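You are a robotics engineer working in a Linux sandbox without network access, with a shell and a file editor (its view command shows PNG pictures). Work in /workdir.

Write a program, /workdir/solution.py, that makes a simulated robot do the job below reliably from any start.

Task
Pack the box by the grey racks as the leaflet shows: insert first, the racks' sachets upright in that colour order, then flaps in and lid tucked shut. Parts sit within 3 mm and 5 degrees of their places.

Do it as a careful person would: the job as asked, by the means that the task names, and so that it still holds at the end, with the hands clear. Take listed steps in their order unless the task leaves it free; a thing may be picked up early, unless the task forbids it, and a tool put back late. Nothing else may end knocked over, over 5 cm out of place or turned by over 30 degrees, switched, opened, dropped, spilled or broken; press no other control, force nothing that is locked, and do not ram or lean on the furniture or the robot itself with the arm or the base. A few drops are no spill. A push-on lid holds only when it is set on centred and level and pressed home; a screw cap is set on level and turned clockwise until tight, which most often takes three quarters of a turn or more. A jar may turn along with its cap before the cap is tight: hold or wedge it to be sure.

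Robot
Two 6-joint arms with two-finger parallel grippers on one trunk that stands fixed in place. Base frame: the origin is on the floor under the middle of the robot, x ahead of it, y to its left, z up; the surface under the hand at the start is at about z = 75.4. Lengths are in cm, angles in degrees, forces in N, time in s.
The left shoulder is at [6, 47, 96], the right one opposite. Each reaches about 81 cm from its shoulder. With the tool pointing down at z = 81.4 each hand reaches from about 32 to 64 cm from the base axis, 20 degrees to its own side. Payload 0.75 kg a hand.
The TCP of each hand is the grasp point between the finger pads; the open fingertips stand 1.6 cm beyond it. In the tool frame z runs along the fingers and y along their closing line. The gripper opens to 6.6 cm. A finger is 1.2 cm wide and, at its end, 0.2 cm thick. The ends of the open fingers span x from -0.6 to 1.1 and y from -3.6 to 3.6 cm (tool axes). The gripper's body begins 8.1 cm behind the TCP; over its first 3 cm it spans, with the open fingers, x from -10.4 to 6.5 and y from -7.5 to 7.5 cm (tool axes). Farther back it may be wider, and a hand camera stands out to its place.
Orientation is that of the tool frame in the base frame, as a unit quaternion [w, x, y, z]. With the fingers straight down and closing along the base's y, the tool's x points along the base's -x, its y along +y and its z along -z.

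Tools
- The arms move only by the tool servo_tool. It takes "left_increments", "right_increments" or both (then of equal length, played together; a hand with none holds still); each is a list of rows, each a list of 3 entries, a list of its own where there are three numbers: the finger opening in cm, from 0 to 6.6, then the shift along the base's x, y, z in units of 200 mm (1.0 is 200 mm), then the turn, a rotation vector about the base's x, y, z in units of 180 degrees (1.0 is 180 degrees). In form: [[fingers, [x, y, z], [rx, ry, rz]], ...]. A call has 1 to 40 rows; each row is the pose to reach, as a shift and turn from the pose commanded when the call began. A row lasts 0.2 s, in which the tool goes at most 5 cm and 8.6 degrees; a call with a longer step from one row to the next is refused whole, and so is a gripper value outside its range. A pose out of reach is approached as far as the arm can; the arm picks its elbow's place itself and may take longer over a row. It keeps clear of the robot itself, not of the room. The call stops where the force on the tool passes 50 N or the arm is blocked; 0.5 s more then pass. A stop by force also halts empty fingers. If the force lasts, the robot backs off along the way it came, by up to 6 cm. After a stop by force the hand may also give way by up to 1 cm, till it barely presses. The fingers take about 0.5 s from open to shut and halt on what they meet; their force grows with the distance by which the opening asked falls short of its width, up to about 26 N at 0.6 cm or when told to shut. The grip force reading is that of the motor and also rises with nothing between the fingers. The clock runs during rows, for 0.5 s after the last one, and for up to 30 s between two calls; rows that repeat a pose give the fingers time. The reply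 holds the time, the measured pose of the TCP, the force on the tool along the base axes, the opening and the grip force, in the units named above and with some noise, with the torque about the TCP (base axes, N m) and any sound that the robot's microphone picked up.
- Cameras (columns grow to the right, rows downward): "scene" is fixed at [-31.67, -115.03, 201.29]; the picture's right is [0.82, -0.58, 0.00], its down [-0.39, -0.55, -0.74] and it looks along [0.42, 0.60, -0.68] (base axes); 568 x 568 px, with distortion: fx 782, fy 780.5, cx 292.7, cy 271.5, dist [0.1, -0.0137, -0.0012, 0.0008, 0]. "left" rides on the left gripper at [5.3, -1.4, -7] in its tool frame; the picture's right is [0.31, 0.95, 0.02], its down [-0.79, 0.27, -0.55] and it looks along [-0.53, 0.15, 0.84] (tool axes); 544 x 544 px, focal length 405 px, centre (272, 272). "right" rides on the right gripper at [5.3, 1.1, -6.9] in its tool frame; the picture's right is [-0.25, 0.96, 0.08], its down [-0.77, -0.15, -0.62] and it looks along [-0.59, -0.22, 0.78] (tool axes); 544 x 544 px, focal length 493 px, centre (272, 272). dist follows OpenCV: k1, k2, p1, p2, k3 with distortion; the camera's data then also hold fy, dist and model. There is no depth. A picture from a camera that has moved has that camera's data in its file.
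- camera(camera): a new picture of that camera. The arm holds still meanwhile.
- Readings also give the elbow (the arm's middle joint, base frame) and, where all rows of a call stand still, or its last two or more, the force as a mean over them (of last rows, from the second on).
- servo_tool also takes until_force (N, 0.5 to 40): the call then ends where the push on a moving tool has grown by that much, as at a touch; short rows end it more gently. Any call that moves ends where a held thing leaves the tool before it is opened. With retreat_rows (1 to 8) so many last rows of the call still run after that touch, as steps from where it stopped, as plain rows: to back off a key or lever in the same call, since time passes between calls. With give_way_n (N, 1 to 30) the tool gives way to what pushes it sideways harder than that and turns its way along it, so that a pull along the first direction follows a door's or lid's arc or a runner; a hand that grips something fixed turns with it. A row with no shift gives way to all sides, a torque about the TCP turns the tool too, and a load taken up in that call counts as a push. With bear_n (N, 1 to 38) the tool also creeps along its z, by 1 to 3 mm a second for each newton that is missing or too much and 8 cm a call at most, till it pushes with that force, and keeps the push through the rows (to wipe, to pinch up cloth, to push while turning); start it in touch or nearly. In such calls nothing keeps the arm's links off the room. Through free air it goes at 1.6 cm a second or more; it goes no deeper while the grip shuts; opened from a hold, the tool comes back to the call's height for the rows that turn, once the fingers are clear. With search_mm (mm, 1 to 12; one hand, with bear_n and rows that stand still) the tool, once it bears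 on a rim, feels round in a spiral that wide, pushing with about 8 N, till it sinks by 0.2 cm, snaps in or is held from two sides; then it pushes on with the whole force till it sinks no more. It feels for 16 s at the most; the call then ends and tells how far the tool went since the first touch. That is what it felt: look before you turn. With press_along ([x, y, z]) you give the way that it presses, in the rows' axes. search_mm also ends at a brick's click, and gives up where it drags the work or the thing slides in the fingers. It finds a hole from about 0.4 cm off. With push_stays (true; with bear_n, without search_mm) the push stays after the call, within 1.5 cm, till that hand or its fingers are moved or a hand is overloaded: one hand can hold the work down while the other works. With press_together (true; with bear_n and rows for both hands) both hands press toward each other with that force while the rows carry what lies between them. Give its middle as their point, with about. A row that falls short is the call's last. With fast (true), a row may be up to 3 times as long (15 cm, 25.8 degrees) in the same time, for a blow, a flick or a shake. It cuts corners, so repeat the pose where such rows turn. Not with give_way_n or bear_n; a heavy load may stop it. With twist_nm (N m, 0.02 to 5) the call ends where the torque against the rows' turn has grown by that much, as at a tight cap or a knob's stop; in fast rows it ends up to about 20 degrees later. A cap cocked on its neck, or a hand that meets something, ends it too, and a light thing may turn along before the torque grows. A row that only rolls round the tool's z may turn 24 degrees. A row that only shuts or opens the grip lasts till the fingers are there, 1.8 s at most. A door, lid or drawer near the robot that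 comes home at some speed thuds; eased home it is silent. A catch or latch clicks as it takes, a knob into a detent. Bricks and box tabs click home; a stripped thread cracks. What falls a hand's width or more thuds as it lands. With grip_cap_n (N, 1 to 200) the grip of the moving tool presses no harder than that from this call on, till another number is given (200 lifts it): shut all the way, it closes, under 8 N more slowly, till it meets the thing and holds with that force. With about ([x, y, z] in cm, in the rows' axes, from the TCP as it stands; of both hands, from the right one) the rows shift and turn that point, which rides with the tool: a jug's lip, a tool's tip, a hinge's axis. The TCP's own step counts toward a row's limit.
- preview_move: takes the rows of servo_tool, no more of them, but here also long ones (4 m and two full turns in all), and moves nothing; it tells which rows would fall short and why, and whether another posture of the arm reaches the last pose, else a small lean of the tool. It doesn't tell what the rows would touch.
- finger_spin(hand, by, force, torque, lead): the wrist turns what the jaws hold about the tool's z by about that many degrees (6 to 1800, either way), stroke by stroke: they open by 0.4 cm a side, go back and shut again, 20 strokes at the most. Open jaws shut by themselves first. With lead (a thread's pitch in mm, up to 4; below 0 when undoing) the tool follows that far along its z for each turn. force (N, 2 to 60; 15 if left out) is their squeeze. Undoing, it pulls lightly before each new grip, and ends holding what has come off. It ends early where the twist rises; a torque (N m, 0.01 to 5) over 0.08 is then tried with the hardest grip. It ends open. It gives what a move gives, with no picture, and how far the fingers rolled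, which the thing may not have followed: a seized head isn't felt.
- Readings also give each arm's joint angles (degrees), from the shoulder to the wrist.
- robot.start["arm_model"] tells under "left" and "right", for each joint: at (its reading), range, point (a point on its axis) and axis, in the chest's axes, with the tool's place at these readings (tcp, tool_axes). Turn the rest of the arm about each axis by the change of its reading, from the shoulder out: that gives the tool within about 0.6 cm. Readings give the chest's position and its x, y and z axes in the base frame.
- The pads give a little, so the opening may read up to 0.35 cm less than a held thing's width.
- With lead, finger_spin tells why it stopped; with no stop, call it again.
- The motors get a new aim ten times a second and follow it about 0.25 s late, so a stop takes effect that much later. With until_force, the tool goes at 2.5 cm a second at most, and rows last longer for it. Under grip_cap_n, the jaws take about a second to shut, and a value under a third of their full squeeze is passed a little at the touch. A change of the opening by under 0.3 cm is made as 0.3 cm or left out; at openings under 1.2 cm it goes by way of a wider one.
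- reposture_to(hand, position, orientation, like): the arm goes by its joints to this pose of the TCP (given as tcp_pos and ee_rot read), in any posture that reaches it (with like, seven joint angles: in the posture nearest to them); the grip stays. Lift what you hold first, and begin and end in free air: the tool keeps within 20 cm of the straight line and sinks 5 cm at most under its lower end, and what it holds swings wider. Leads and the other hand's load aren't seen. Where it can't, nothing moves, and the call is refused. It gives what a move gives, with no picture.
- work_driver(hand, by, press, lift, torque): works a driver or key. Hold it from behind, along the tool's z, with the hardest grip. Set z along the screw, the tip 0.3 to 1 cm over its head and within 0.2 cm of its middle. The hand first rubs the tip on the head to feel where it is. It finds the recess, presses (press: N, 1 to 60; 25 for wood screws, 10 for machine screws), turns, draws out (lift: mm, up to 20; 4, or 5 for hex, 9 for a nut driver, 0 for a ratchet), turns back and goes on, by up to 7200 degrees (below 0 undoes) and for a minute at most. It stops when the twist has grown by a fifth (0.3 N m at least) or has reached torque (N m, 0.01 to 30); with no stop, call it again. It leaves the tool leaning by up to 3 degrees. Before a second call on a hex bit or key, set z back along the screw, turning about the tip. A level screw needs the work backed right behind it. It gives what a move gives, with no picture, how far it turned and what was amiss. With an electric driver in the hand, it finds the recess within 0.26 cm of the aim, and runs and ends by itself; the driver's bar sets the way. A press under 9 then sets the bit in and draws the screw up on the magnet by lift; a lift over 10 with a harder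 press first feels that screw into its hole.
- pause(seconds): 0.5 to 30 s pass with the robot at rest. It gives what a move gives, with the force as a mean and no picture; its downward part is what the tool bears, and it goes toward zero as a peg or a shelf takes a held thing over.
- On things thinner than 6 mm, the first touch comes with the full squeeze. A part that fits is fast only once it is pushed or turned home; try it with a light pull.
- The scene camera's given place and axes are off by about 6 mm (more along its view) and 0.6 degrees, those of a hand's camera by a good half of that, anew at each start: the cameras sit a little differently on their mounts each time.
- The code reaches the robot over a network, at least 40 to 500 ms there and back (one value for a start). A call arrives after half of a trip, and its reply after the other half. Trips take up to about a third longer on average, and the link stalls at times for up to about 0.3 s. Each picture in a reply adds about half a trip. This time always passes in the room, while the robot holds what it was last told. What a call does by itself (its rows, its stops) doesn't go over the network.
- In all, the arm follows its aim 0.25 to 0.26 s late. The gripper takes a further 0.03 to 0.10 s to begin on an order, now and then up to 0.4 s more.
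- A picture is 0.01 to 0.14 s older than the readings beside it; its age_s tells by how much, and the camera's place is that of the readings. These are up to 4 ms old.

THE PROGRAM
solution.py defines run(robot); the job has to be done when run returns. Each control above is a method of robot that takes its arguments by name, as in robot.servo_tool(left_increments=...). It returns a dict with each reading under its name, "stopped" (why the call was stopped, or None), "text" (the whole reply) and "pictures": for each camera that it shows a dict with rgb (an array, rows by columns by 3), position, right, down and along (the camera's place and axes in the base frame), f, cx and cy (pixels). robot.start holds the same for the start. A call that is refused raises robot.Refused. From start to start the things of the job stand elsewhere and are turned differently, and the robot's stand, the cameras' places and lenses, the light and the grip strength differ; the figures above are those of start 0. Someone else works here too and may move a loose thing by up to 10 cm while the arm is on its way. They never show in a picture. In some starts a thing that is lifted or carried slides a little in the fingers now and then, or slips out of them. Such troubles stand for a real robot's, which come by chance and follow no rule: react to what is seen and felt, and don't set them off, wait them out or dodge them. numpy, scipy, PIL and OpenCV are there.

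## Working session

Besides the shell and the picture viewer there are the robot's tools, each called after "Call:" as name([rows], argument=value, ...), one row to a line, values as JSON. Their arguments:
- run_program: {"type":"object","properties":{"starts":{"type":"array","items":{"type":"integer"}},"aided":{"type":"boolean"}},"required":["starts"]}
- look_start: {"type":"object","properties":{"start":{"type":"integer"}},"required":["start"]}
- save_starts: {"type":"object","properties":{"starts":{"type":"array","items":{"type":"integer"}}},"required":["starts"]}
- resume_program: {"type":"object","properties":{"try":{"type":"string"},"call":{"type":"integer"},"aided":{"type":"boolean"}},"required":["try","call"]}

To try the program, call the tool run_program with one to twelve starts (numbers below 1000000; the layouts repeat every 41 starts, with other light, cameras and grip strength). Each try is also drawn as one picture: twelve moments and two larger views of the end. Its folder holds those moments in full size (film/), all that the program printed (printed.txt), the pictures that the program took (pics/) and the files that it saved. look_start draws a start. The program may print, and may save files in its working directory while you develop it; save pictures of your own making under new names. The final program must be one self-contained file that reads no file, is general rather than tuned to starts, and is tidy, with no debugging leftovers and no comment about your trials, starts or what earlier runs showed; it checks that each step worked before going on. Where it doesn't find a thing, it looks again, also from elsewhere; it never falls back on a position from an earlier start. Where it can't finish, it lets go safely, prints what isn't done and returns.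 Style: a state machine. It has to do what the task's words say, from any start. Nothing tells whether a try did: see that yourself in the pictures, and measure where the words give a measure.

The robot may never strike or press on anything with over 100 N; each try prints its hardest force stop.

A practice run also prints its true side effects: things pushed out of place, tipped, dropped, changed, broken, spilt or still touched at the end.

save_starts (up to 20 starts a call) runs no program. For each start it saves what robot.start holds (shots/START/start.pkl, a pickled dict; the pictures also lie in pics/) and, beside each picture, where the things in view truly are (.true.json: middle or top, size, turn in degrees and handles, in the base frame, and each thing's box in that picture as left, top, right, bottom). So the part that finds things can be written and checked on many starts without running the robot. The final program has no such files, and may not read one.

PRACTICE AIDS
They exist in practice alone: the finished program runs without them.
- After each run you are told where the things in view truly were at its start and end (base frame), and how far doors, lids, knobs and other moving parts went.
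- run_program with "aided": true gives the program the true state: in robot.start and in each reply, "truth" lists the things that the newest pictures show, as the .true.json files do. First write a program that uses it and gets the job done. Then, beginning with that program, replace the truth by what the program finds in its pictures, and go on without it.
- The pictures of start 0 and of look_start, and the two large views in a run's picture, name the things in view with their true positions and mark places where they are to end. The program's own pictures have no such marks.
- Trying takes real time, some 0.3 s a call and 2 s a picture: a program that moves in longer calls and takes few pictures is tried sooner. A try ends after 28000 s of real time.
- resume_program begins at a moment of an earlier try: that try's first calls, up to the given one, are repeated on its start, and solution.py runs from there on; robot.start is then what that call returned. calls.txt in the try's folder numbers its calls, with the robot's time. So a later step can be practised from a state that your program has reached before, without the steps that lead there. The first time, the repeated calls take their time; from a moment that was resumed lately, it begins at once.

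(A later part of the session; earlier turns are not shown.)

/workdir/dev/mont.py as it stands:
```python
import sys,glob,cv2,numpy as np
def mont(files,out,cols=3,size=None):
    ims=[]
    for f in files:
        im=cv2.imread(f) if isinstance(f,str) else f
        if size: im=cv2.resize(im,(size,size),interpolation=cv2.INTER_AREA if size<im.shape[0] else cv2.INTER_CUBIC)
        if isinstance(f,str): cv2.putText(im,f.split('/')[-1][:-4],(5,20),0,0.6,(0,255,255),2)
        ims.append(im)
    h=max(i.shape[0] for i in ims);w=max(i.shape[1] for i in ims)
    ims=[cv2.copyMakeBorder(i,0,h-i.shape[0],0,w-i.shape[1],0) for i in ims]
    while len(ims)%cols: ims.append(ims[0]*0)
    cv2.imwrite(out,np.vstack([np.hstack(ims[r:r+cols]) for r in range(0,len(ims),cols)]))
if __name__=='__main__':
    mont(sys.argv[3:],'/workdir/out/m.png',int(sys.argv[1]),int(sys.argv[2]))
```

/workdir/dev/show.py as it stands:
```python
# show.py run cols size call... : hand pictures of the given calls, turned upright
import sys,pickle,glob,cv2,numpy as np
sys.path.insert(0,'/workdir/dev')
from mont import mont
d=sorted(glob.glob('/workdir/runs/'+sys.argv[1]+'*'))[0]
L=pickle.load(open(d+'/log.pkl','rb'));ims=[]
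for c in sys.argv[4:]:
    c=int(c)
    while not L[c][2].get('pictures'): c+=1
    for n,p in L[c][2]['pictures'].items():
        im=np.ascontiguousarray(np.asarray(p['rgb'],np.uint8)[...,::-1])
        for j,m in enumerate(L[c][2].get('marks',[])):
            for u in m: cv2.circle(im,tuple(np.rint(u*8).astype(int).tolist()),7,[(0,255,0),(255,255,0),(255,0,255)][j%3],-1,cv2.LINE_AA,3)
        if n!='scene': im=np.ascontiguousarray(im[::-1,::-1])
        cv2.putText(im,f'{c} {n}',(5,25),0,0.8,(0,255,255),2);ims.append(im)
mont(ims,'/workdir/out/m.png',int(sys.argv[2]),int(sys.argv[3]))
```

Call:
run_program(starts=[247,298,300,301,302,303,304,305,306,307,308,309], aided=true)

```text
start 247: the program ran to its end; ended at 813 s after 481 calls; force stops 0; side effects: none; picture: runs/071_start247/film.png
truly, at the start (base frame, cm): variety box middle [46.2, 0.6, 78.4], turned -103.0 degrees; slotted insert middle [52.3, 17.6, 76.4], turned -111.0 degrees; orange sachet middle [41.9, -23.1, 78.9]; orange sachet middle [39.0, 26.8, 78.9]; lemon sachet middle [39.1, 17.4, 78.9]; lemon sachet middle [39.1, 20.5, 78.9]; apple sachet middle [39.2, 14.3, 78.9]; apple sachet middle [43.1, -26.0, 78.9]; berry sachet middle [37.3, 23.6, 78.9]; berry sachet middle [39.5, -17.3, 78.9]; grape sachet middle [44.3, -28.8, 78.9]; grape sachet middle [40.7, -20.2, 78.9]; variety box right dust flap middle [44.8, -6.9, 82.9], turned to 118.0 degrees (shut 0.0, open 150.0); variety box tuck flap middle [55.4, -1.6, 92.1], turned to 62.0 degrees (shut 10.0, open 80.0); variety box lid middle [53.5, -1.1, 86.6], turned to 115.0 degrees (shut 0.0, open 115.0); variety box left dust flap middle [48.2, 7.9, 82.9], turned to 118.0 degrees (shut 0.0, open 150.0)
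truly, at the end (base frame, cm): variety box middle [40.7, 0.8, 78.4], turned -83.0 degrees; slotted insert middle [40.8, 0.9, 76.6], turned -83.0 degrees; orange sachet middle [40.3, 5.4, 78.4]; orange sachet middle [40.1, 6.6, 78.4]; lemon sachet middle [40.5, 2.7, 78.4]; lemon sachet middle [40.4, 4.1, 78.4]; apple sachet middle [40.7, 1.5, 78.4]; apple sachet middle [40.8, 0.3, 78.4]; berry sachet middle [41.0, -1.0, 78.4]; berry sachet middle [41.0, -2.3, 78.4]; grape sachet middle [41.5, -4.8, 78.4]; grape sachet middle [41.3, -3.5, 78.4]; sachet rack middle [39.1, 20.5, 76.5], turned -89.0 degrees; sachet rack middle [41.9, -23.1, 76.5], turned -67.0 degrees; variety box left dust flap middle [40.2, 6.5, 81.7], turned to 0.9 degrees (shut 0.0, open 150.0); leaflet middle [57.7, -32.3, 89.5], turned -92.0 degrees
truly, parts that move: variety box right dust flap turns from 0 (shut) to 150 (open) degrees: 118 at the start, -0 to 118.2 on the way, 0.9 at the end; variety box tuck flap turns from 10 (shut) to 80 (open) degrees: 62 at the start, -0.7 to 65.4 on the way, 9.9 at the end; variety box lid turns from 0 (shut) to 115 (open) degrees: 115 at the start, -0 to 115.3 on the way, -0 at the end; variety box left dust flap turns from 0 (shut) to 150 (open) degrees: 118 at the start, -0 to 118 on the way, 0.9 at the end
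The box is packed and shut.

start 298: the program ran to its end; ended at 911 s after 476 calls; force stops 0; side effects: none; picture: runs/071_start298/film.png
truly, at the start (base frame, cm): variety box middle [43.8, 4.4, 78.0], turned -65.0 degrees; slotted insert middle [52.5, 25.8, 76.1], turned -68.0 degrees; orange sachet middle [40.0, 20.3, 78.5]; orange sachet middle [41.6, -15.9, 78.5]; lemon sachet middle [35.8, 28.5, 78.5]; lemon sachet middle [43.1, -25.0, 78.5]; apple sachet middle [38.6, 23.1, 78.5]; apple sachet middle [43.6, -28.1, 78.5]; berry sachet middle [37.2, 25.8, 78.5]; berry sachet middle [42.9, -18.8, 78.5]; grape sachet middle [41.4, 17.6, 78.5]; grape sachet middle [42.6, -22.0, 78.5]; sachet rack middle [42.6, -22.0, 76.2], turned -80.0 degrees; variety box left dust flap middle [40.9, 11.3, 82.4], turned to 118.0 degrees (shut 0.0, open 150.0); variety box tuck flap middle [52.2, 8.4, 91.6], turned to 62.0 degrees (shut 10.0, open 80.0); variety box right dust flap middle [47.3, -2.2, 82.4], turned to 118.0 degrees (shut 0.0, open 150.0)
truly, at the end (base frame, cm): variety box middle [39.8, 0.8, 78.0], turned -85.0 degrees; slotted insert middle [39.9, 0.8, 76.3], turned -85.0 degrees; orange sachet middle [39.6, 6.5, 78.1]; orange sachet middle [39.6, 5.3, 78.1]; lemon sachet middle [39.8, 4.0, 78.1]; lemon sachet middle [39.7, 2.8, 78.1]; apple sachet middle [39.8, 1.5, 78.1]; apple sachet middle [40.2, 0.2, 78.1]; berry sachet middle [40.1, -1.1, 78.1]; berry sachet middle [40.3, -2.2, 78.1]; grape sachet middle [40.2, -3.4, 78.0]; grape sachet middle [40.3, -4.8, 78.1]; sachet rack middle [38.6, 23.1, 76.2], turned -63.0 degrees; sachet rack middle [42.6, -22.0, 76.2], turned -80.0 degrees; variety box left dust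 flap middle [39.6, 6.5, 81.3], turned to 0.9 degrees (shut 0.0, open 150.0); variety box right dust flap middle [40.6, -4.9, 81.3], turned to 0.9 degrees (shut 0.0, open 150.0)
truly, parts that move: variety box left dust flap turns from 0 (shut) to 150 (open) degrees: 118 at the start, -0 to 118 on the way, 0.9 at the end; variety box tuck flap turns from 10 (shut) to 80 (open) degrees: 62 at the start, -1.8 to 76.8 on the way, 10 at the end; variety box right dust flap turns from 0 (shut) to 150 (open) degrees: 118 at the start, -0 to 118 on the way, 0.9 at the end; variety box lid turns from 0 (shut) to 115 (open) degrees: 115 at the start, -0 to 115.3 on the way, -0 at the end
The box is packed and shut.

start 300: the program ran to its end; ended at 852 s after 514 calls; force stops 0; side effects: none; picture: runs/071_start300/film.png
truly, at the start (base frame, cm): variety box middle [53.5, 7.2, 78.2], turned -118.0 degrees; slotted insert middle [57.5, 27.1, 76.3], turned 82.0 degrees; orange sachet middle [43.8, 28.0, 78.6]; orange sachet middle [41.8, -8.0, 78.6]; lemon sachet middle [44.6, 34.0, 78.6]; lemon sachet middle [42.3, -14.0, 78.6]; apple sachet middle [44.2, 31.0, 78.6]; apple sachet middle [42.1, -11.0, 78.6]; berry sachet middle [42.6, -17.0, 78.6]; berry sachet middle [43.4, 25.1, 78.6]; grape sachet middle [40.5, -3.5, 78.6]; grape sachet middle [43.1, 22.1, 78.6]; variety box right dust flap middle [50.3, 0.7, 82.5], turned to 118.0 degrees (shut 0.0, open 150.0); sachet rack middle [42.1, -11.0, 76.4], turned -85.0 degrees; variety box tuck flap middle [61.5, 3.0, 91.4], turned to 62.0 degrees (shut 10.0, open 80.0); variety box lid middle [59.8, 3.8, 86.1], turned to 115.0 degrees (shut 0.0, open 115.0)
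truly, at the end (base frame, cm): variety box middle [44.0, 7.5, 78.2], turned -73.0 degrees; slotted insert middle [44.1, 7.6, 76.5], turned 108.0 degrees; orange sachet middle [42.5, 12.9, 78.2]; orange sachet middle [42.6, 11.6, 78.2]; lemon sachet middle [43.1, 10.6, 78.2]; lemon sachet middle [43.4, 9.2, 78.2]; apple sachet middle [43.8, 8.3, 78.2]; apple sachet middle [44.2, 6.9, 78.2]; berry sachet middle [44.9, 4.7, 78.2]; berry sachet middle [44.6, 6.0, 78.2]; grape sachet middle [45.7, 2.4, 78.2]; grape sachet middle [45.2, 3.5, 78.2]; sachet rack middle [42.1, -11.0, 76.4], turned -85.0 degrees; sachet rack middle [43.8, 28.0, 76.4], turned -97.0 degrees; variety box left dust flap middle [42.6, 12.9, 81.4], turned to 0.9 degrees (shut 0.0, open 150.0); variety box tuck flap middle [39.4, 6.0, 80.6], turned to 10.0 degrees (shut 10.0, open 80.0)
truly, parts that move: variety box right dust flap turns from 0 (shut) to 150 (open) degrees: 118 at the start, -0 to 118 on the way, 0.9 at the end; variety box tuck flap turns from 10 (shut) to 80 (open) degrees: 62 at the start, -0.2 to 72 on the way, 10 at the end; variety box lid turns from 0 (shut) to 115 (open) degrees: 115 at the start, -0 to 115.3 on the way, -0 at the end; variety box left dust flap turns from 0 (shut) to 150 (open) degrees: 118 at the start, -0 to 118 on the way, 0.9 at the end
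The box is packed and shut.

start 301: the program ran to its end; ended at 814 s after 468 calls; force stops 0; side effects: none; picture: runs/071_start301/film.png
truly, at the start (base frame, cm): variety box middle [38.1, -1.4, 78.5], turned 5.0 degrees; slotted insert middle [48.4, 14.6, 76.6], turned -86.0 degrees; orange sachet middle [31.9, -28.1, 79.0]; orange sachet middle [31.9, 12.5, 79.0]; lemon sachet middle [31.8, -22.1, 79.0]; lemon sachet middle [34.2, 18.1, 79.0]; apple sachet middle [31.7, -19.0, 79.0]; apple sachet middle [31.9, -25.1, 79.0]; berry sachet middle [36.7, 23.7, 79.0]; berry sachet middle [31.6, -16.0, 79.0]; grape sachet middle [33.7, 15.0, 79.0]; grape sachet middle [35.5, 20.9, 79.0]; variety box tuck flap middle [37.4, 7.7, 91.9], turned to 62.0 degrees (shut 10.0, open 80.0); variety box lid middle [37.6, 5.8, 86.5], turned to 115.0 degrees (shut 0.0, open 115.0); variety box left dust flap middle [30.7, -1.7, 82.9], turned to 118.0 degrees (shut 0.0, open 150.0); variety box right dust flap middle [45.5, -0.6, 82.9], turned to 118.0 degrees (shut 0.0, open 150.0)
truly, at the end (base frame, cm): variety box middle [32.2, -1.3, 78.5], turned -88.0 degrees; slotted insert middle [32.3, -1.4, 76.8], turned -88.0 degrees; orange sachet middle [32.1, 2.9, 78.5]; orange sachet middle [32.0, 4.3, 78.6]; lemon sachet middle [32.2, 0.5, 78.6]; lemon sachet middle [32.2, 1.8, 78.6]; apple sachet middle [32.1, -0.8, 78.5]; apple sachet middle [32.3, -2.1, 78.5]; berry sachet middle [32.3, -3.2, 78.6]; berry sachet middle [32.4, -4.5, 78.6]; grape sachet middle [32.4, -6.8, 78.5]; grape sachet middle [32.4, -5.6, 78.5]; sachet rack middle [31.8, -22.1, 76.7], turned -88.0 degrees; leaflet middle [48.8, -33.1, 89.1], turned -88.0 degrees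; sachet rack middle [34.3, 18.1, 76.7], turned -113.0 degrees; variety box left dust flap middle [32.3, 4.3, 81.8], turned to 0.9 degrees (shut 0.0, open 150.0)
truly, parts that move: variety box tuck flap turns from 10 (shut) to 80 (open) degrees: 62 at the start, -6.9 to 67.2 on the way, 10 at the end; variety box lid turns from 0 (shut) to 115 (open) degrees: 115 at the start, -0 to 115.4 on the way, -0 at the end; variety box left dust flap turns from 0 (shut) to 150 (open) degrees: 118 at the start, -0 to 118 on the way, 0.9 at the end; variety box right dust flap turns from 0 (shut) to 150 (open) degrees: 118 at the start, -0 to 118.7 on the way, 0.9 at the end
The box is packed and shut.

start 302: the program ran to its end; ended at 1005 s after 519 calls; force stops 0; side effects: none; picture: runs/071_start302/film.png
truly, at the start (base frame, cm): variety box middle [49.1, -6.8, 78.9], turned -112.0 degrees; slotted insert middle [54.3, 10.8, 77.0], turned -83.0 degrees; orange sachet middle [42.7, -30.4, 79.3]; orange sachet middle [39.1, 11.9, 79.3]; lemon sachet middle [42.8, 3.4, 79.3]; lemon sachet middle [42.3, -33.5, 79.3]; apple sachet middle [40.4, 9.1, 79.3]; apple sachet middle [41.4, -39.5, 79.3]; berry sachet middle [41.7, 6.3, 79.3]; berry sachet middle [37.8, 14.7, 79.3]; grape sachet middle [44.1, -26.0, 79.3]; grape sachet middle [42.4, -36.6, 79.3]; sachet rack middle [40.4, 9.1, 77.0], turned -65.0 degrees; variety box right dust flap middle [46.5, -13.8, 83.3], turned to 118.0 degrees (shut 0.0, open 150.0); variety box tuck flap middle [57.6, -10.2, 92.4], turned to 62.0 degrees (shut 10.0, open 80.0); variety box left dust flap middle [52.1, 0.1, 83.3], turned to 118.0 degrees (shut 0.0, open 150.0)
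truly, at the end (base frame, cm): variety box middle [44.5, -8.1, 78.9], turned -66.0 degrees; slotted insert middle [44.4, -8.2, 77.1], turned -67.0 degrees; orange sachet middle [42.7, -4.1, 78.9]; orange sachet middle [42.2, -3.2, 78.9]; lemon sachet middle [43.3, -5.3, 78.9]; lemon sachet middle [43.7, -6.5, 78.9]; apple sachet middle [44.2, -7.7, 78.9]; apple sachet middle [44.9, -8.7, 78.9]; berry sachet middle [45.8, -11.1, 78.9]; berry sachet middle [45.3, -9.7, 78.9]; grape sachet middle [46.3, -12.1, 78.9]; grape sachet middle [46.8, -13.2, 78.9]; sachet rack middle [40.4, 9.1, 77.0], turned -65.0 degrees; sachet rack middle [42.3, -33.5, 77.0], turned -98.0 degrees; variety box left dust flap middle [42.4, -2.8, 82.2], turned to 0.9 degrees (shut 0.0, open 150.0); leaflet middle [60.7, -40.8, 91.5], turned -86.0 degrees
truly, parts that move: variety box right dust flap turns from 0 (shut) to 150 (open) degrees: 118 at the start, -0 to 118 on the way, 0.9 at the end; variety box tuck flap turns from 10 (shut) to 80 (open) degrees: 62 at the start, -3.1 to 64.6 on the way, 10 at the end; variety box left dust flap turns from 0 (shut) to 150 (open) degrees: 118 at the start, -0 to 122.7 on the way, 0.9 at the end; variety box lid turns from 0 (shut) to 115 (open) degrees: 115 at the start, -0 to 115.4 on the way, -0 at the end
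The box is packed and shut.

start 303: the program ran to its end; ended at 664 s after 372 calls; force stops 0; side effects: vb sachet2 on the floor; picture: runs/071_start303/film.png
truly, at the start (base frame, cm): variety box middle [53.7, 8.0, 77.7], turned -97.0 degrees; slotted insert middle [55.1, 23.5, 75.8], turned -106.0 degrees; orange sachet middle [41.2, 33.1, 78.1]; orange sachet middle [42.4, -9.4, 78.1]; lemon sachet middle [40.7, 30.2, 78.1]; lemon sachet middle [44.3, -18.1, 78.1]; apple sachet middle [40.9, 24.2, 78.1]; apple sachet middle [43.7, -15.2, 78.1]; berry sachet middle [41.4, 21.2, 78.1]; berry sachet middle [41.8, -6.5, 78.1]; grape sachet middle [41.3, 27.2, 78.1]; grape sachet middle [43.1, -12.3, 78.1]; sachet rack middle [41.3, 27.2, 75.9], turned -97.0 degrees; variety box left dust flap middle [54.8, 15.2, 81.9], turned to 118.0 degrees (shut 0.0, open 150.0); sachet rack middle [43.1, -12.3, 75.9], turned -78.0 degrees; variety box tuck flap middle [62.6, 7.0, 90.8], turned to 62.0 degrees (shut 10.0, open 80.0)
truly, at the end (base frame, cm): variety box middle [44.6, 5.3, 77.7], turned -75.0 degrees; slotted insert middle [44.7, 5.3, 76.0], turned -75.0 degrees; orange sachet middle [43.5, 10.8, 77.7]; orange sachet middle [44.2, 7.9, 77.7]; lemon sachet middle [44.3, -18.1, 78.1]; apple sachet middle [40.9, 24.2, 78.1]; apple sachet middle [43.7, -15.2, 78.1]; berry sachet middle [41.4, 21.2, 78.1]; berry sachet middle [41.8, -6.5, 78.1]; grape sachet middle [41.3, 27.2, 78.1]; grape sachet middle [43.1, -12.3, 78.1]; variety box left dust flap middle [43.0, 12.4, 81.9], turned to 118.0 degrees (shut 0.0, open 150.0); variety box lid middle [52.5, 7.4, 84.8], turned to 129.7 degrees (shut 0.0, open 115.0); variety box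 tuck flap middle [55.5, 8.2, 89.5], turned to 60.5 degrees (shut 10.0, open 80.0); variety box right dust flap middle [46.7, -1.6, 81.9], turned to 118.0 degrees (shut 0.0, open 150.0); sachet rack middle [41.3, 27.2, 75.9], turned -97.0 degrees
truly, parts that move: variety box left dust flap turns from 0 (shut) to 150 (open) degrees: 118 at the start, 118 to 118 on the way, 118 at the end; variety box tuck flap turns from 10 (shut) to 80 (open) degrees: 62 at the start, 60.4 to 62 on the way, 60.5 at the end; variety box right dust flap turns from 0 (shut) to 150 (open) degrees: 118 at the start, 118 to 118 on the way, 118 at the end; variety box lid turns from 0 (shut) to 115 (open) degrees: 115 at the start, 115 to 129.7 on the way, 129.7 at the end
take_insert: the insert isn't under the hand
set_insert: the box has moved
retake_sachet: the fingers missed the yellow sachet
Not done: 8 of 10 sachets aren't packed; the lid isn't tucked shut.

start 304: the program ran to its end; ended at 909 s after 534 calls; force stops 0; side effects: none; picture: runs/071_start304/film.png
truly, at the start (base frame, cm): variety box middle [47.1, 10.6, 78.2], turned -74.0 degrees; slotted insert middle [48.4, 28.9, 76.2], turned 116.0 degrees; orange sachet middle [33.8, 22.8, 78.7]; orange sachet middle [33.7, 25.9, 78.7]; lemon sachet middle [33.5, 32.1, 78.7]; lemon sachet middle [39.5, -7.0, 78.7]; apple sachet middle [33.3, 35.3, 78.7]; apple sachet middle [39.1, -3.7, 78.7]; berry sachet middle [39.8, -13.3, 78.7]; berry sachet middle [38.3, -16.2, 78.7]; grape sachet middle [33.6, 29.0, 78.7]; grape sachet middle [39.1, -10.0, 78.7]; variety box right dust flap middle [49.4, 3.3, 82.6], turned to 118.0 degrees (shut 0.0, open 150.0); sachet rack middle [39.1,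 -10.0, 76.3], turned -98.0 degrees; variety box left dust flap middle [45.3, 18.0, 82.6], turned to 118.0 degrees (shut 0.0, open 150.0); variety box tuck flap middle [56.1, 13.1, 91.9], turned to 62.0 degrees (shut 10.0, open 80.0)
truly, at the end (base frame, cm): variety box middle [36.6, 8.3, 78.2], turned -65.0 degrees; slotted insert middle [36.7, 8.5, 76.4], turned 115.0 degrees; orange sachet middle [34.7, 12.3, 78.2]; orange sachet middle [34.1, 13.6, 78.2]; lemon sachet middle [35.3, 11.3, 78.2]; lemon sachet middle [35.9, 10.2, 78.2]; apple sachet middle [36.5, 8.9, 78.2]; apple sachet middle [36.9, 7.8, 78.2]; berry sachet middle [37.5, 6.8, 78.2]; berry sachet middle [38.1, 5.7, 78.2]; grape sachet middle [38.6, 4.6, 78.2]; grape sachet middle [39.0, 3.3, 78.2]; sachet rack middle [33.6, 29.0, 76.3], turned -88.0 degrees; sachet rack middle [39.1, -10.0, 76.3], turned -98.0 degrees; variety box left dust flap middle [34.4, 13.7, 81.5], turned to 0.9 degrees (shut 0.0, open 150.0); variety box right dust flap middle [39.3, 3.2, 81.5], turned to 0.9 degrees (shut 0.0, open 150.0)
truly, parts that move: variety box right dust flap turns from 0 (shut) to 150 (open) degrees: 118 at the start, -0 to 118 on the way, 0.9 at the end; variety box left dust flap turns from 0 (shut) to 150 (open) degrees: 118 at the start, -0 to 118 on the way, 0.9 at the end; variety box tuck flap turns from 10 (shut) to 80 (open) degrees: 62 at the start, -11.2 to 73.3 on the way, 10 at the end; variety box lid turns from 0 (shut) to 115 (open) degrees: 115 at the start, -0 to 115.5 on the way, -0 at the end
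take_insert: the insert isn't under the hand
The box is packed and shut.

start 305: the program ran to its end; ended at 936 s after 540 calls; force stops 0; side effects: none; picture: runs/071_start305/film.png
truly, at the start (base frame, cm): variety box middle [47.3, 1.1, 78.3], turned -16.0 degrees; slotted insert middle [55.1, 23.2, 76.5], turned -90.0 degrees; orange sachet middle [42.6, 16.8, 78.8]; orange sachet middle [43.3, -15.9, 78.8]; lemon sachet middle [43.7, 25.6, 78.8]; lemon sachet middle [43.4, 13.8, 78.8]; apple sachet middle [43.1, -21.8, 78.8]; apple sachet middle [43.0, -24.8, 78.8]; berry sachet middle [43.6, 22.7, 78.8]; berry sachet middle [43.2, -18.8, 78.8]; grape sachet middle [43.6, 19.7, 78.8]; grape sachet middle [43.4, -12.9, 78.8]; variety box left dust flap middle [40.4, 3.3, 82.6], turned to 118.0 degrees (shut 0.0, open 150.0); variety box tuck flap middle [49.7, 9.7, 91.4], turned to 62.0 degrees (shut 10.0, open 80.0); variety box lid middle [49.2, 7.9, 86.1], turned to 115.0 degrees (shut 0.0, open 115.0); variety box right dust flap middle [54.3, -0.6, 82.6], turned to 118.0 degrees (shut 0.0, open 150.0)
truly, at the end (base frame, cm): variety box middle [44.8, 1.1, 78.3], turned -83.0 degrees; slotted insert middle [44.7, 1.0, 76.6], turned -82.0 degrees; orange sachet middle [44.0, 6.6, 78.4]; orange sachet middle [44.2, 5.3, 78.4]; lemon sachet middle [44.5, 4.2, 78.4]; lemon sachet middle [44.6, 2.8, 78.4]; apple sachet middle [44.7, 1.6, 78.3]; apple sachet middle [44.8, 0.4, 78.4]; berry sachet middle [45.0, -0.7, 78.4]; berry sachet middle [45.1, -1.8, 78.3]; grape sachet middle [45.3, -3.0, 78.4]; grape sachet middle [45.5, -4.3, 78.4]; sachet rack middle [43.6, 19.7, 76.6], turned -92.0 degrees; sachet rack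 middle [43.2, -18.8, 76.6], turned -92.0 degrees; variety box left dust flap middle [44.3, 6.6, 81.5], turned to 0.9 degrees (shut 0.0, open 150.0); variety box right dust flap middle [45.7, -4.3, 81.5], turned to 0.9 degrees (shut 0.0, open 150.0)
truly, parts that move: variety box left dust flap turns from 0 (shut) to 150 (open) degrees: 118 at the start, -0 to 118 on the way, 0.9 at the end; variety box tuck flap turns from 10 (shut) to 80 (open) degrees: 62 at the start, -2 to 63.9 on the way, 10.1 at the end; variety box lid turns from 0 (shut) to 115 (open) degrees: 115 at the start, -0 to 115.6 on the way, -0 at the end; variety box right dust flap turns from 0 (shut) to 150 (open) degrees: 118 at the start, -0 to 118 on the way, 0.9 at the end
The box is packed and shut.

start 306: the program ran to its end; ended at 923 s after 490 calls; force stops 0; side effects: none; picture: runs/071_start306/film.png
truly, at the start (base frame, cm): variety box middle [43.2, 2.1, 77.5], turned -126.0 degrees; slotted insert middle [56.1, 22.2, 75.5], turned -98.0 degrees; orange sachet middle [44.1, 22.1, 78.0]; orange sachet middle [40.9, -10.2, 78.0]; lemon sachet middle [44.0, 28.4, 78.0]; lemon sachet middle [40.5, -19.7, 78.0]; apple sachet middle [44.2, 19.0, 78.0]; apple sachet middle [41.8, -22.8, 78.0]; berry sachet middle [44.6, 31.7, 78.0]; berry sachet middle [41.0, -16.5, 78.0]; grape sachet middle [44.1, 25.3, 78.0]; grape sachet middle [40.2, -13.4, 78.0]; variety box tuck flap middle [50.9, -3.5, 91.4], turned to 62.0 degrees (shut 10.0, open 80.0); variety box right dust flap middle [38.9, -4.3, 82.0], turned to 118.0 degrees (shut 0.0, open 150.0); leaflet middle [54.6, -30.5, 89.6], turned -91.0 degrees; sachet rack middle [40.4, -16.5, 75.6],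 turned -88.0 degrees
truly, at the end (base frame, cm): variety box middle [42.5, 2.1, 77.5], turned -84.0 degrees; slotted insert middle [42.5, 2.0, 75.7], turned -84.0 degrees; orange sachet middle [41.9, 7.9, 77.5]; orange sachet middle [42.1, 6.6, 77.5]; lemon sachet middle [42.3, 5.1, 77.5]; lemon sachet middle [42.4, 3.8, 77.5]; apple sachet middle [42.6, 2.5, 77.5]; apple sachet middle [42.6, 1.2, 77.5]; berry sachet middle [42.8, -0.1, 77.5]; berry sachet middle [43.0, -1.4, 77.5]; grape sachet middle [42.9, -2.4, 77.5]; grape sachet middle [43.3, -3.7, 77.5]; sachet rack middle [40.4, -16.5, 75.6], turned -88.0 degrees; leaflet middle [54.6, -30.5, 89.6], turned -91.0 degrees; sachet rack middle [44.1, 25.3, 75.6], turned -88.0 degrees; variety box right dust flap middle [43.4, -3.7, 80.9], turned to 0.9 degrees (shut 0.0, open 150.0)
truly, parts that move: variety box tuck flap turns from 10 (shut) to 80 (open) degrees: 62 at the start, -0.2 to 63.4 on the way, 10 at the end; variety box right dust flap turns from 0 (shut) to 150 (open) degrees: 118 at the start, -0 to 118 on the way, 0.9 at the end; variety box left dust flap turns from 0 (shut) to 150 (open) degrees: 118 at the start, -0 to 122 on the way, 0.9 at the end; variety box lid turns from 0 (shut) to 115 (open) degrees: 115 at the start, -0 to 116.3 on the way, -0 at the end
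The box is packed and shut.

start 307: the program ran to its end; ended at 910 s after 545 calls; force stops 0; side effects: none; picture: runs/071_start307/film.png
truly, at the start (base frame, cm): variety box middle [47.6, 1.7, 78.4], turned -99.0 degrees; slotted insert middle [52.7, 22.2, 76.5], turned 93.0 degrees; orange sachet middle [32.5, -15.8, 78.8]; orange sachet middle [35.2, 14.3, 78.8]; lemon sachet middle [32.6, -18.8, 78.8]; lemon sachet middle [32.6, -21.8, 78.8]; apple sachet middle [32.7, -24.8, 78.8]; apple sachet middle [32.4, -12.8, 78.8]; berry sachet middle [35.9, 20.2, 78.8]; berry sachet middle [35.6, 17.2, 78.8]; grape sachet middle [36.7, 26.1, 78.8]; grape sachet middle [36.3, 23.2, 78.8]; variety box right dust flap middle [46.7, -5.5, 82.6], turned to 118.0 degrees (shut 0.0, open 150.0); sachet rack middle [32.6, -18.8, 76.6], turned -89.0 degrees; leaflet middle [48.2, -30.2, 89.6], turned -87.0 degrees; variety box tuck flap middle [56.4, 0.4, 91.5], turned to 62.0 degrees (shut 10.0, open 80.0)
truly, at the end (base frame, cm): variety box middle [35.8, 1.1, 78.4], turned -91.0 degrees; slotted insert middle [35.8, 1.0, 76.7], turned 89.0 degrees; orange sachet middle [36.1, 5.1, 78.4]; orange sachet middle [35.8, 6.3, 78.4]; lemon sachet middle [35.9, 3.9, 78.4]; lemon sachet middle [35.9, 2.6, 78.4]; apple sachet middle [35.9, 0.3, 78.4]; apple sachet middle [35.7, 1.4, 78.4]; berry sachet middle [35.8, -1.0, 78.4]; berry sachet middle [35.8, -2.2, 78.4]; grape sachet middle [35.7, -3.2, 78.4]; grape sachet middle [35.7, -4.4, 78.4]; leaflet middle [48.2, -30.2, 89.6], turned -87.0 degrees; sachet rack middle [32.6, -18.8, 76.6], turned -89.0 degrees; sachet rack middle [35.9, 20.2, 76.6], turned -97.0 degrees; variety box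 left dust flap middle [36.2, 6.6, 81.6], turned to 0.9 degrees (shut 0.0, open 150.0)
truly, parts that move: variety box right dust flap turns from 0 (shut) to 150 (open) degrees: 118 at the start, -0 to 118 on the way, 0.9 at the end; variety box tuck flap turns from 10 (shut) to 80 (open) degrees: 62 at the start, -4.5 to 68.1 on the way, 10 at the end; variety box left dust flap turns from 0 (shut) to 150 (open) degrees: 118 at the start, -0 to 118 on the way, 0.9 at the end; variety box lid turns from 0 (shut) to 115 (open) degrees: 115 at the start, -0 to 115.5 on the way, -0 at the end
The box is packed and shut.

start 308: the program ran to its end; ended at 292 s after 211 calls; force stops 0; side effects: none; picture: runs/071_start308/film.png
truly, at the start (base frame, cm): variety box middle [53.5, -5.0, 77.6], turned -85.0 degrees; slotted insert middle [56.9, 15.6, 75.7], turned -88.0 degrees; orange sachet middle [37.5, -30.9, 78.1]; orange sachet middle [39.6, -18.9, 78.1]; lemon sachet middle [40.8, -22.2, 78.1]; lemon sachet middle [45.2, 22.7, 78.1]; apple sachet middle [39.3, -28.2, 78.1]; apple sachet middle [43.3, 16.9, 78.1]; berry sachet middle [43.6, 13.7, 78.0]; berry sachet middle [41.4, 11.0, 78.1]; grape sachet middle [44.3, 19.8, 78.1]; grape sachet middle [39.8, -25.2, 78.1]; variety box left dust flap middle [53.1, 2.5, 82.0], turned to 118.0 degrees (shut 0.0, open 150.0); sachet rack middle [43.3, 16.9, 75.7], turned -108.0 degrees; variety box tuck flap middle [62.7, -4.1, 91.1], turned to 62.0 degrees (shut 10.0, open 80.0); leaflet middle [53.4, -36.8, 90.1], turned -96.0 degrees
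truly, at the end (base frame, cm): variety box middle [53.5, -5.0, 77.6], turned -85.0 degrees; slotted insert middle [56.9, 15.6, 75.7], turned -88.0 degrees; orange sachet middle [37.5, -30.9, 78.1]; orange sachet middle [39.6, -18.9, 78.1]; lemon sachet middle [40.8, -22.2, 78.1]; lemon sachet middle [45.2, 22.7, 78.1]; apple sachet middle [39.3, -28.2, 78.1]; apple sachet middle [43.3, 16.9, 78.1]; berry sachet middle [43.6, 13.7, 78.0]; berry sachet middle [41.4, 11.0, 78.1]; grape sachet middle [44.3, 19.8, 78.1]; grape sachet middle [39.8, -25.2, 78.1]; variety box right dust flap middle [54.4, -12.4, 82.0], turned to 118.0 degrees (shut 0.0, open 150.0); variety box tuck flap middle [62.7, -4.1, 91.1], turned to 62.0 degrees (shut 10.0, open 80.0); variety box lid middle [60.8, -4.3, 85.7], turned to 115.0 degrees (shut 0.0, open 115.0); variety box left dust flap middle [53.1, 2.5, 82.0], turned to 118.0 degrees (shut 0.0, open 150.0)
truly, parts that move: variety box left dust flap turns from 0 (shut) to 150 (open) degrees: 118 at the start, 118 to 118 on the way, 118 at the end; variety box tuck flap turns from 10 (shut) to 80 (open) degrees: 62 at the start, 62 to 62 on the way, 62 at the end; variety box right dust flap turns from 0 (shut) to 150 (open) degrees: 118 at the start, 118 to 118 on the way, 118 at the end; variety box lid turns from 0 (shut) to 115 (open) degrees: 115 at the start, 115 to 115 on the way, 115 at the end
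survey: the box can't be seen
survey: the box can't be seen
survey: the box can't be seen
survey: the box can't be seen
survey: the box can't be seen
survey: the box can't be seen
Not done: the insert isn't in the box; 10 of 10 sachets aren't packed; the lid isn't tucked shut.

start 309: the program ran to its end; ended at 972 s after 486 calls; force stops 0; side effects: none; picture: runs/071_start309/film.png
truly, at the start (base frame, cm): variety box middle [46.4, 5.0, 78.6], turned -103.0 degrees; slotted insert middle [50.7, 22.1, 76.5], turned -98.0 degrees; orange sachet middle [38.5, -17.7, 79.0]; orange sachet middle [36.7, 17.1, 79.0]; lemon sachet middle [38.2, 23.4, 79.0]; lemon sachet middle [39.2, 29.8, 79.0]; apple sachet middle [36.9, 27.1, 79.0]; apple sachet middle [37.0, -14.7, 79.0]; berry sachet middle [37.9, -20.9, 79.0]; berry sachet middle [36.5, 20.6, 79.0]; grape sachet middle [38.8, -24.0, 79.0]; grape sachet middle [37.2, -11.4, 79.0]; variety box right dust flap middle [44.9, -2.7, 83.1], turned to 118.0 degrees (shut 0.0, open 150.0); variety box tuck flap middle [55.7, 2.8, 92.6], turned to 62.0 degrees (shut 10.0, open 80.0); variety box lid middle [53.8, 3.3, 86.9], turned to 115.0 degrees (shut 0.0, open 115.0); sachet rack middle [37.4, 23.6, 76.6], turned -107.0 degrees
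truly, at the end (base frame, cm): variety box middle [39.4, 1.7, 78.6], turned -85.0 degrees; slotted insert middle [39.3, 1.6, 76.7], turned -86.0 degrees; orange sachet middle [39.0, 6.1, 78.6]; orange sachet middle [39.1, 7.6, 78.6]; lemon sachet middle [39.1, 3.7, 78.6]; lemon sachet middle [39.1, 4.8, 78.6]; apple sachet middle [39.2, 2.3, 78.6]; apple sachet middle [39.5, 0.9, 78.6]; berry sachet middle [39.6, -1.7, 78.6]; berry sachet middle [39.6, -0.5, 78.6]; grape sachet middle [39.8, -4.2, 78.6]; grape sachet middle [39.7, -2.9, 78.6]; sachet rack middle [37.4, 23.6, 76.6], turned -107.0 degrees; sachet rack middle [38.0, -17.7, 76.6], turned -83.0 degrees; leaflet middle [53.7, -29.8, 91.0], turned -90.0 degrees; variety box right dust flap middle [40.2, -4.2, 82.0], turned to 0.9 degrees (shut 0.0, open 150.0)
truly, parts that move: variety box right dust flap turns from 0 (shut) to 150 (open) degrees: 118 at the start, -0 to 118 on the way, 0.9 at the end; variety box tuck flap turns from 10 (shut) to 80 (open) degrees: 62 at the start, -3.1 to 80 on the way, 9.9 at the end; variety box lid turns from 0 (shut) to 115 (open) degrees: 115 at the start, -0 to 115.7 on the way, -0 at the end; variety box left dust flap turns from 0 (shut) to 150 (open) degrees: 118 at the start, -0 to 118.8 on the way, 0.9 at the end
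The box is packed and shut.
```

```bash
cd /workdir && head -60 runs/071_start308/notes.txt | cut -c1-150
```

```text
[0 0s] == survey
[3 4s]   rack left 0.70 [40.8 16.8 75.2]
[5 6s]   rack left 0.80 [41.4 16.8 75.2]
[7 7s]   rack right 0.76 [ 40.8 -25.6  75.2]
[9 10s]   rack right 0.82 [ 40.2 -25.6  75.2]
[11 13s]   leaflet 0.75
[13 16s]   leaflet again 0.87
[13 16s]   icons [ 18.35  43.78 108.65 352.95 277.31]
[16 23s]   search box 0.82
[18 26s]   search box 0.80
[20 28s]   measure box right 0.80 450 [-0.21  0.12 -0.94 -1.13 -1.59  0.56] -> [53.13 -4.82  4.84] z 74.60 k 0.992
[22 31s]   measure box right FAIL -> [53.13 -4.82  4.84] z 74.60 k 0.992
[22 31s]   measure box right FAIL -> [53.13 -4.82  4.84] z 74.60 k 0.992
[22 31s]   search box 0.66
[22 31s]   measure box right 0.68 429 [-0.2   0.19 -0.11 -0.08  0.42  0.21] -> [53.13 -4.59  5.32] z 74.56 k 0.987
[25 39s]   measure box left FAIL -> [53.13 -4.59  5.32] z 74.56 k 0.987
[25 39s]   measure box left 0.76 223 [ 2.14 -0.35 -2.16 -0.41 -1.26 -0.2 ] -> [53.8  -4.8   4.79] z 73.91 k 0.991
[27 42s]   measure box left FAIL -> [53.8  -4.8   4.79] z 73.91 k 0.991
[27 42s]   measure box left FAIL -> [53.8  -4.8   4.79] z 73.91 k 0.991
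[27 42s]   search box 0.55
[29 44s]   measure box left FAIL -> [53.8  -4.8   4.79] z 73.91 k 0.991
[29 44s]   measure box left FAIL -> [53.8  -4.8   4.79] z 73.91 k 0.991
[29 44s]   search box 0.88
[29 44s]   measure box left FAIL -> [53.8  -4.8   4.79] z 73.91 k 0.991
[29 44s]   measure box left FAIL -> [51.23 -5.96  4.33] z 73.91 k 0.991
[31 46s]   measure box left FAIL -> [51.23 -5.96  4.33] z 73.91 k 0.991
[31 46s]   measure box left FAIL -> [51.23 -5.96  4.33] z 73.91 k 0.991
[31 46s]   search box 0.66
[31 46s]   measure box left 0.66 339 [ -8.99 -13.63   0.59  -0.58  -0.64  14.21] -> [ 43.15 -19.51  19.44] z 73.84 k 0.992
[33 50s]   measure box left FAIL -> [ 43.15 -19.51  19.44] z 73.84 k 0.992
[33 50s]   measure box left FAIL -> [ 43.15 -19.51  19.44] z 73.84 k 0.992
[33 50s]   search box 0.62
[35 53s]   measure box left FAIL -> [ 43.15 -19.51  19.44] z 73.84 k 0.992
[35 53s]   measure box left FAIL -> [ 43.15 -19.51  19.44] z 73.84 k 0.992
[35 53s]   search box 0.65
[37 55s]   measure box left FAIL -> [ 43.15 -19.51  19.44] z 73.84 k 0.992
[37 55s]   measure box left FAIL -> [ 43.15 -19.51  19.44] z 73.84 k 0.992
[37 55s]   search box 0.70
[37 55s]   measure box left FAIL -> [ 43.15 -19.51  19.44] z 73.84 k 0.992
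[37 55s]   measure box left FAIL -> [ 40.14 -35.79  24.89] z 73.84 k 0.992
[37 55s] TROUBLE the box can't be seen
[37 55s] == recover
[37 55s] == survey
[40 61s]   rack left 0.83 [39.59 17.43 73.84]
[42 63s]   rack left 0.93 [41.38 17.43 73.84]
[44 64s]   rack left 0.94 [40.78 17.43 73.84]
[46 66s]   rack right 0.77 [ 40.19 -24.38  73.84]
[48 69s]   rack right 0.86 [ 40.19 -24.38  73.84]
[50 72s]   leaflet 0.75
[52 75s]   leaflet again 0.88
[54 79s]   leaflet again 0.74
[54 79s]   icons [ 18.42  43.47 108.61 354.56 278.35]
[57 84s]   search box 0.82
[59 86s]   search box 0.77
[61 89s]   measure box right 0.81 437 [-0.03  0.09  0.04 -0.08 -0.29  0.15] -> [53.59 -4.3   5.61] z 73.86 k 0.991
[63 92s]   measure box right FAIL -> [53.59 -4.3   5.61] z 73.86 k 0.991
[63 92s]   measure box right FAIL -> [53.59 -4.3   5.61] z 73.86 k 0.991
[63 92s]   search box 0.65
[65 95s]   measure box right FAIL -> [53.59 -4.3   5.61] z 73.86 k 0.991
[65 95s]   measure box right FAIL -> [53.59 -4.3   5.61] z 73.86 k 0.991
```

```bash
cd /workdir && grep -n "take_sachet 1" runs/071_start303/notes.txt | head -1; L=$(grep -n "take_sachet 1" runs/071_start303/notes.txt | head -1 | cut -d: -f1); sed -n "$L,$((L+125))p" runs/071_start303/notes.txt | grep -vE "ribs|sachet (left|right) [0-4]" | cut -c1-170
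```

```text
137:[165 304s] == take_sachet 1 right
[165 304s] == take_sachet 1 right
[168 311s]   sight 0.67 [ 0.08 -0.14  0.   -0.    0.   -0.  ]
[170 314s]   sight 0.58 [-0.  0.  0.  0. -0.  0.]
[173 321s]   settle r 0 [-0.08 -0.16 -0.11]
[174 323s]   pitch 45 width 0.24
[176 326s] == aim_sachet 1 right
[178 329s]   measure box left 0.85 409 [ 0.15  0.08 -0.07  0.11  0.05  0.22] -> [44.93  4.99 14.47] z 74.68 k 0.958
[180 333s]   settle r 0 [0.   0.16 0.1 ]
[181 333s]   measure box left 0.85 299 [ 0.   -0.03  0.06  0.    0.05  0.  ] -> [44.93  5.   14.47] z 74.70 k 0.958
[181 333s]   held 0.56 0.83 [ 0.09  0.02 -0.22  2.36 -0.67  5.08]
[181 333s]   HANG [-0.11  0.14  0.16] bot [0.19 0.52] top [ 0.08 -0.01]
[183 336s]   measure box left 0.88 194 [ 0.09  0.05  0.05  0.2  -0.01  0.27] -> [44.92  5.01 14.51] z 74.75 k 0.958
[183 336s]   held 0.74 0.81 [-0.11  0.11  0.07 -0.45  0.42 -0.4 ]
[183 336s]   HANG [0.02 0.04 0.09] bot [0.07 0.48] top [-0.07 -0.08]
[183 336s] == set_sachet 1 right
[186 341s]   settle r 0 [-0.29 -0.04 -0.29]
[187 342s]   settle r 1 [-0.05  0.1  -0.04]
[187 342s]   HANG [0.05 0.09 0.08] bot [0.16 0.44] top [-0.07]
[188 344s]   settle r 0 [-0.02 -0.13  0.01]
[188 344s]   TRACE low ctl [-0.   -0.37  0.05] roll 1 true [-0.05 -0.11  3.38 -7.45] prev [0.12  nan] [44.7, 5.5, 77.7] -75.00 0
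[188 344s] == release_sachet 1 right
[191 348s]   TRACE test ctl [ 0.22 -0.26  3.59] roll 1 true [-0.03 -0.11  3.18 -7.45] prev [0.12 6.24] [44.7, 5.4, 77.7] -75.00 0
[192 350s] == check_sachet 1 right
[194 352s]   measure box right 0.85 245 [ 0.14 -0.21 -0.07 -0.53  0.28 -0.21] -> [44.98  4.98 14.26] z 74.77 k 0.958
[196 356s]   measure box right 0.91 212 [-0.04 -0.06 -0.04  0.03 -0.22 -0.01] -> [44.95  4.94 14.19] z 74.77 k 0.958
[197 356s]   measure box left 0.87 331 [ 0.04 -0.05  0.06 -0.02 -0.01  0.11] -> [44.96  4.92 14.25] z 74.78 k 0.958
[197 356s]   ENDS [np.float64(-0.08689655172413796), None] B [0.5  0.22]
[197 356s]   TOP 1 [-0.07 -0.34] q [0.6 0.5] true [-0.03 -0.11  3.18 -7.45] ins [ 0.25 -0.13]
[197 356s] == place_box 1 right
[197 356s] == take_sachet 2 left
[200 364s]   sight 0.91 [ 0.08 -0.08  0.    0.    0.    0.  ]
[202 366s]   sight 0.56 [ 0.01  0.08  0.    0.    0.   -1.  ]
[205 372s]   settle l 0 [0.02 0.06 0.07]
[206 374s]   pitch 20 width 0.24
[208 377s] == aim_sachet 2 left
[210 380s]   measure box right 0.88 360 [ 0.03  0.04  0.02 -0.02  0.08  0.06] -> [44.96  4.92 14.27] z 74.79 k 0.958
[212 386s]   settle l 0 [-0.01  0.01  0.28]
[213 386s]   measure box right 0.87 294 [ 0.01 -0.   -0.01 -0.05  0.05  0.05] -> [44.96  4.92 14.29] z 74.79 k 0.958
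[213 386s]   held 0.57 0.82 [-0.02  0.06  0.02 -0.98  0.04  5.75]
[213 386s]   HANG [-0.02  0.09  0.13] bot [0.03] top [ 0.18 -0.06]
[215 389s]   measure box right 0.91 205 [-0.03 -0.06 -0.   -0.11  0.04 -0.06] -> [44.96  4.92 14.27] z 74.79 k 0.958
[215 389s]   held 0.81 0.84 [0.01 0.   0.   0.21 0.18 0.35]
[215 389s]   HANG [-0.02  0.09  0.13] bot [-0.] top [ 0.2  -0.08]
[215 389s] == set_sachet 2 left
[218 393s]   settle l 0 [-0.08  0.05 -0.01]
[218 393s]   HANG [-0.1  -0.03  0.06] bot [0.] top [ 0.18 -0.17]
[219 394s]   settle l 0 [ 0.06  0.26 -0.19]
[220 396s]   settle l 1 [ 0.06 -0.02  0.11]
[220 396s]   TRACE low ctl [ 0.06 -0.26  0.16] roll 3 true [ 0.02 -0.15  3.38 -6.36] prev [-0.11 -6.84] [44.7, 5.5, 77.7] -75.00 0
[220 396s] == release_sachet 2 left
[223 400s]   TRACE test ctl [-0.14 -0.02  2.56] roll 4 true [-0.17  0.1   4.68   nan] prev [-0.11 -6.35] [44.7, 5.0, 77.7] -76.00 0
[224 401s] == check_sachet 2 left
[226 403s]   measure box left 0.83 266 [-0.04 -0.64 -0.05 -0.04  0.03 -0.04] -> [45.05  4.56 14.28] z 74.76 k 0.959
[228 408s]   measure box left 0.89 280 [-0.07 -0.22 -0.04  0.05 -0.2  -0.13] -> [45.04  4.47 14.22] z 74.77 k 0.959
[229 408s]   measure box right 0.88 257 [-0.07 -0.16 -0.01  0.19  0.21 -0.04] -> [45.02  4.39 14.21] z 74.78 k 0.959
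[229 408s]   ENDS [None, np.float64(-0.366896551724138)] B [0.28 0.42]
[229 408s]   TOP 2 [-0.33  0.41] q [0.72 0.42] true [-0.31  0.18  3.18  7.33] ins [ 0.21 -0.12]
[229 408s] == retake_sachet 2 left
[232 416s]   settle l 0 [-0.14  0.13 -0.13]
[233 418s]   settle l 1 [ 0.05  0.27 -0.25]
[234 419s]   settle l 2 [0.17 0.07 0.08]
[235 421s]   settle l 0 [0.09 0.05 0.36]
[236 422s]   settle l 1 [0.08 0.01 0.11]
[237 424s]   pitch 20 width 0.00
[240 437s]   settle l 0 [ 0.06 -0.11  0.29]
[241 439s]   settle l 1 [-0.   -0.13  0.17]
[242 445s]   pitch 20 width 0.00
[244 457s] TROUBLE the fingers missed the yellow sachet
[244 457s] == recover 2 left
[249 468s]   measure box left 0.83 203 [-0.09  0.55  0.   -0.01 -0.02 -0.24] -> [44.83  4.83 13.94] z 74.77 k 0.959
[250 472s] == place_box 2 left
[250 472s] == seek_sachet 2 left
[252 474s]   rack left 0.49 [29.14 28.26 74.77]
[254 476s]   rack left 0.53 [39.49 26.91 74.77]
[256 479s]   rack left 0.52 [29.14 19.26 74.77]
[258 482s]   rack left 0.70 [41.74 26.53 74.77]
[260 484s]   rack left 0.43 [35.99 31.57 74.77]
[262 487s]   rack left 0.48 [22.71 28.26 74.77]
[264 490s]   rack left 0.58 [41.89 27.91 74.77]
[266 492s]   rack left 0.44 [36.14 33.5  74.77]
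[268 495s]   rack left 0.58 [40.74 26.89 74.77]
[270 498s]   rack left 0.47 [34.99 32.48 74.77]
[272 501s]   rack left 0.30 [-1.8  0.6 -0.  -0.  -0.   5. ]
[274 504s]   rack left 0.30 [ 0.   1.2 -0.   0.  -0.  -5. ]
[276 506s]   rack left 0.33 [ 0.6  1.2  0.  -0.   0.  -5. ]
[276 506s] == check_sachet 2 left
[278 510s]   measure box left 0.82 151 [ 0.07 -0.06 -0.03  0.07 -0.11 -0.11] -> [44.88  4.8  13.83] z 74.77 k 0.959
[280 514s]   measure box left 0.83 156 [ 0.03 -0.03  0.04 -0.18 -0.07  0.38] -> [44.88  4.8  14.04] z 74.77 k 0.959
[281 514s]   measure box right FAIL -> [44.88  4.8  14.04] z 74.77 k 0.959
[281 514s]   measure box right FAIL -> [44.88  4.8  14.04] z 74.77 k 0.959
[281 514s]   search box 0.53
[281 514s]   ENDS [None, None] B [0.01]
[281 514s]   TOP 2 [0.   0.31] q [0.06 0.01] true [ 0.29 -0.42  3.18   nan] ins [ 0.19 -0.09]
[281 514s] == seek_sachet 2 left
[283 519s]   rack left 0.46 [30.24 34.04 74.77]
[285 521s]   rack left 0.53 [39.44 26.93 74.77]
[287 524s]   rack left 0.49 [29.09 26.19 74.77]
[289 527s]   rack left 0.69 [41.69 26.56 74.77]
[291 530s]   rack left 0.44 [38.24 32.15 74.77]
[293 533s]   rack left 0.45 [24.39 32.89 74.77]
[295 535s]   rack left 0.58 [41.27 29.66 74.77]
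[297 538s]   rack left 0.46 [36.09 33.01 74.77]
[299 541s]   rack left 0.54 [39.54 24.04 74.77]
[300 546s] TEXT heard: thud
[301 546s]   rack left 0.70 [ 0.6 -0.  -0.  -0.  -0.   0. ]
[303 548s]   rack left 0.72 [ 0.6 -0.6  0.  -0.  -0.   0. ]
[305 551s]   rack left 0.70 [-1.2 -0.   0.  -0.  -0.   5. ]
[305 551s] == check_sachet 2 left
```

```bash
cd /workdir && python3 dev/show.py 071_start308 3 500 20 22 25 27 29 31
```

```text
(no output)
```

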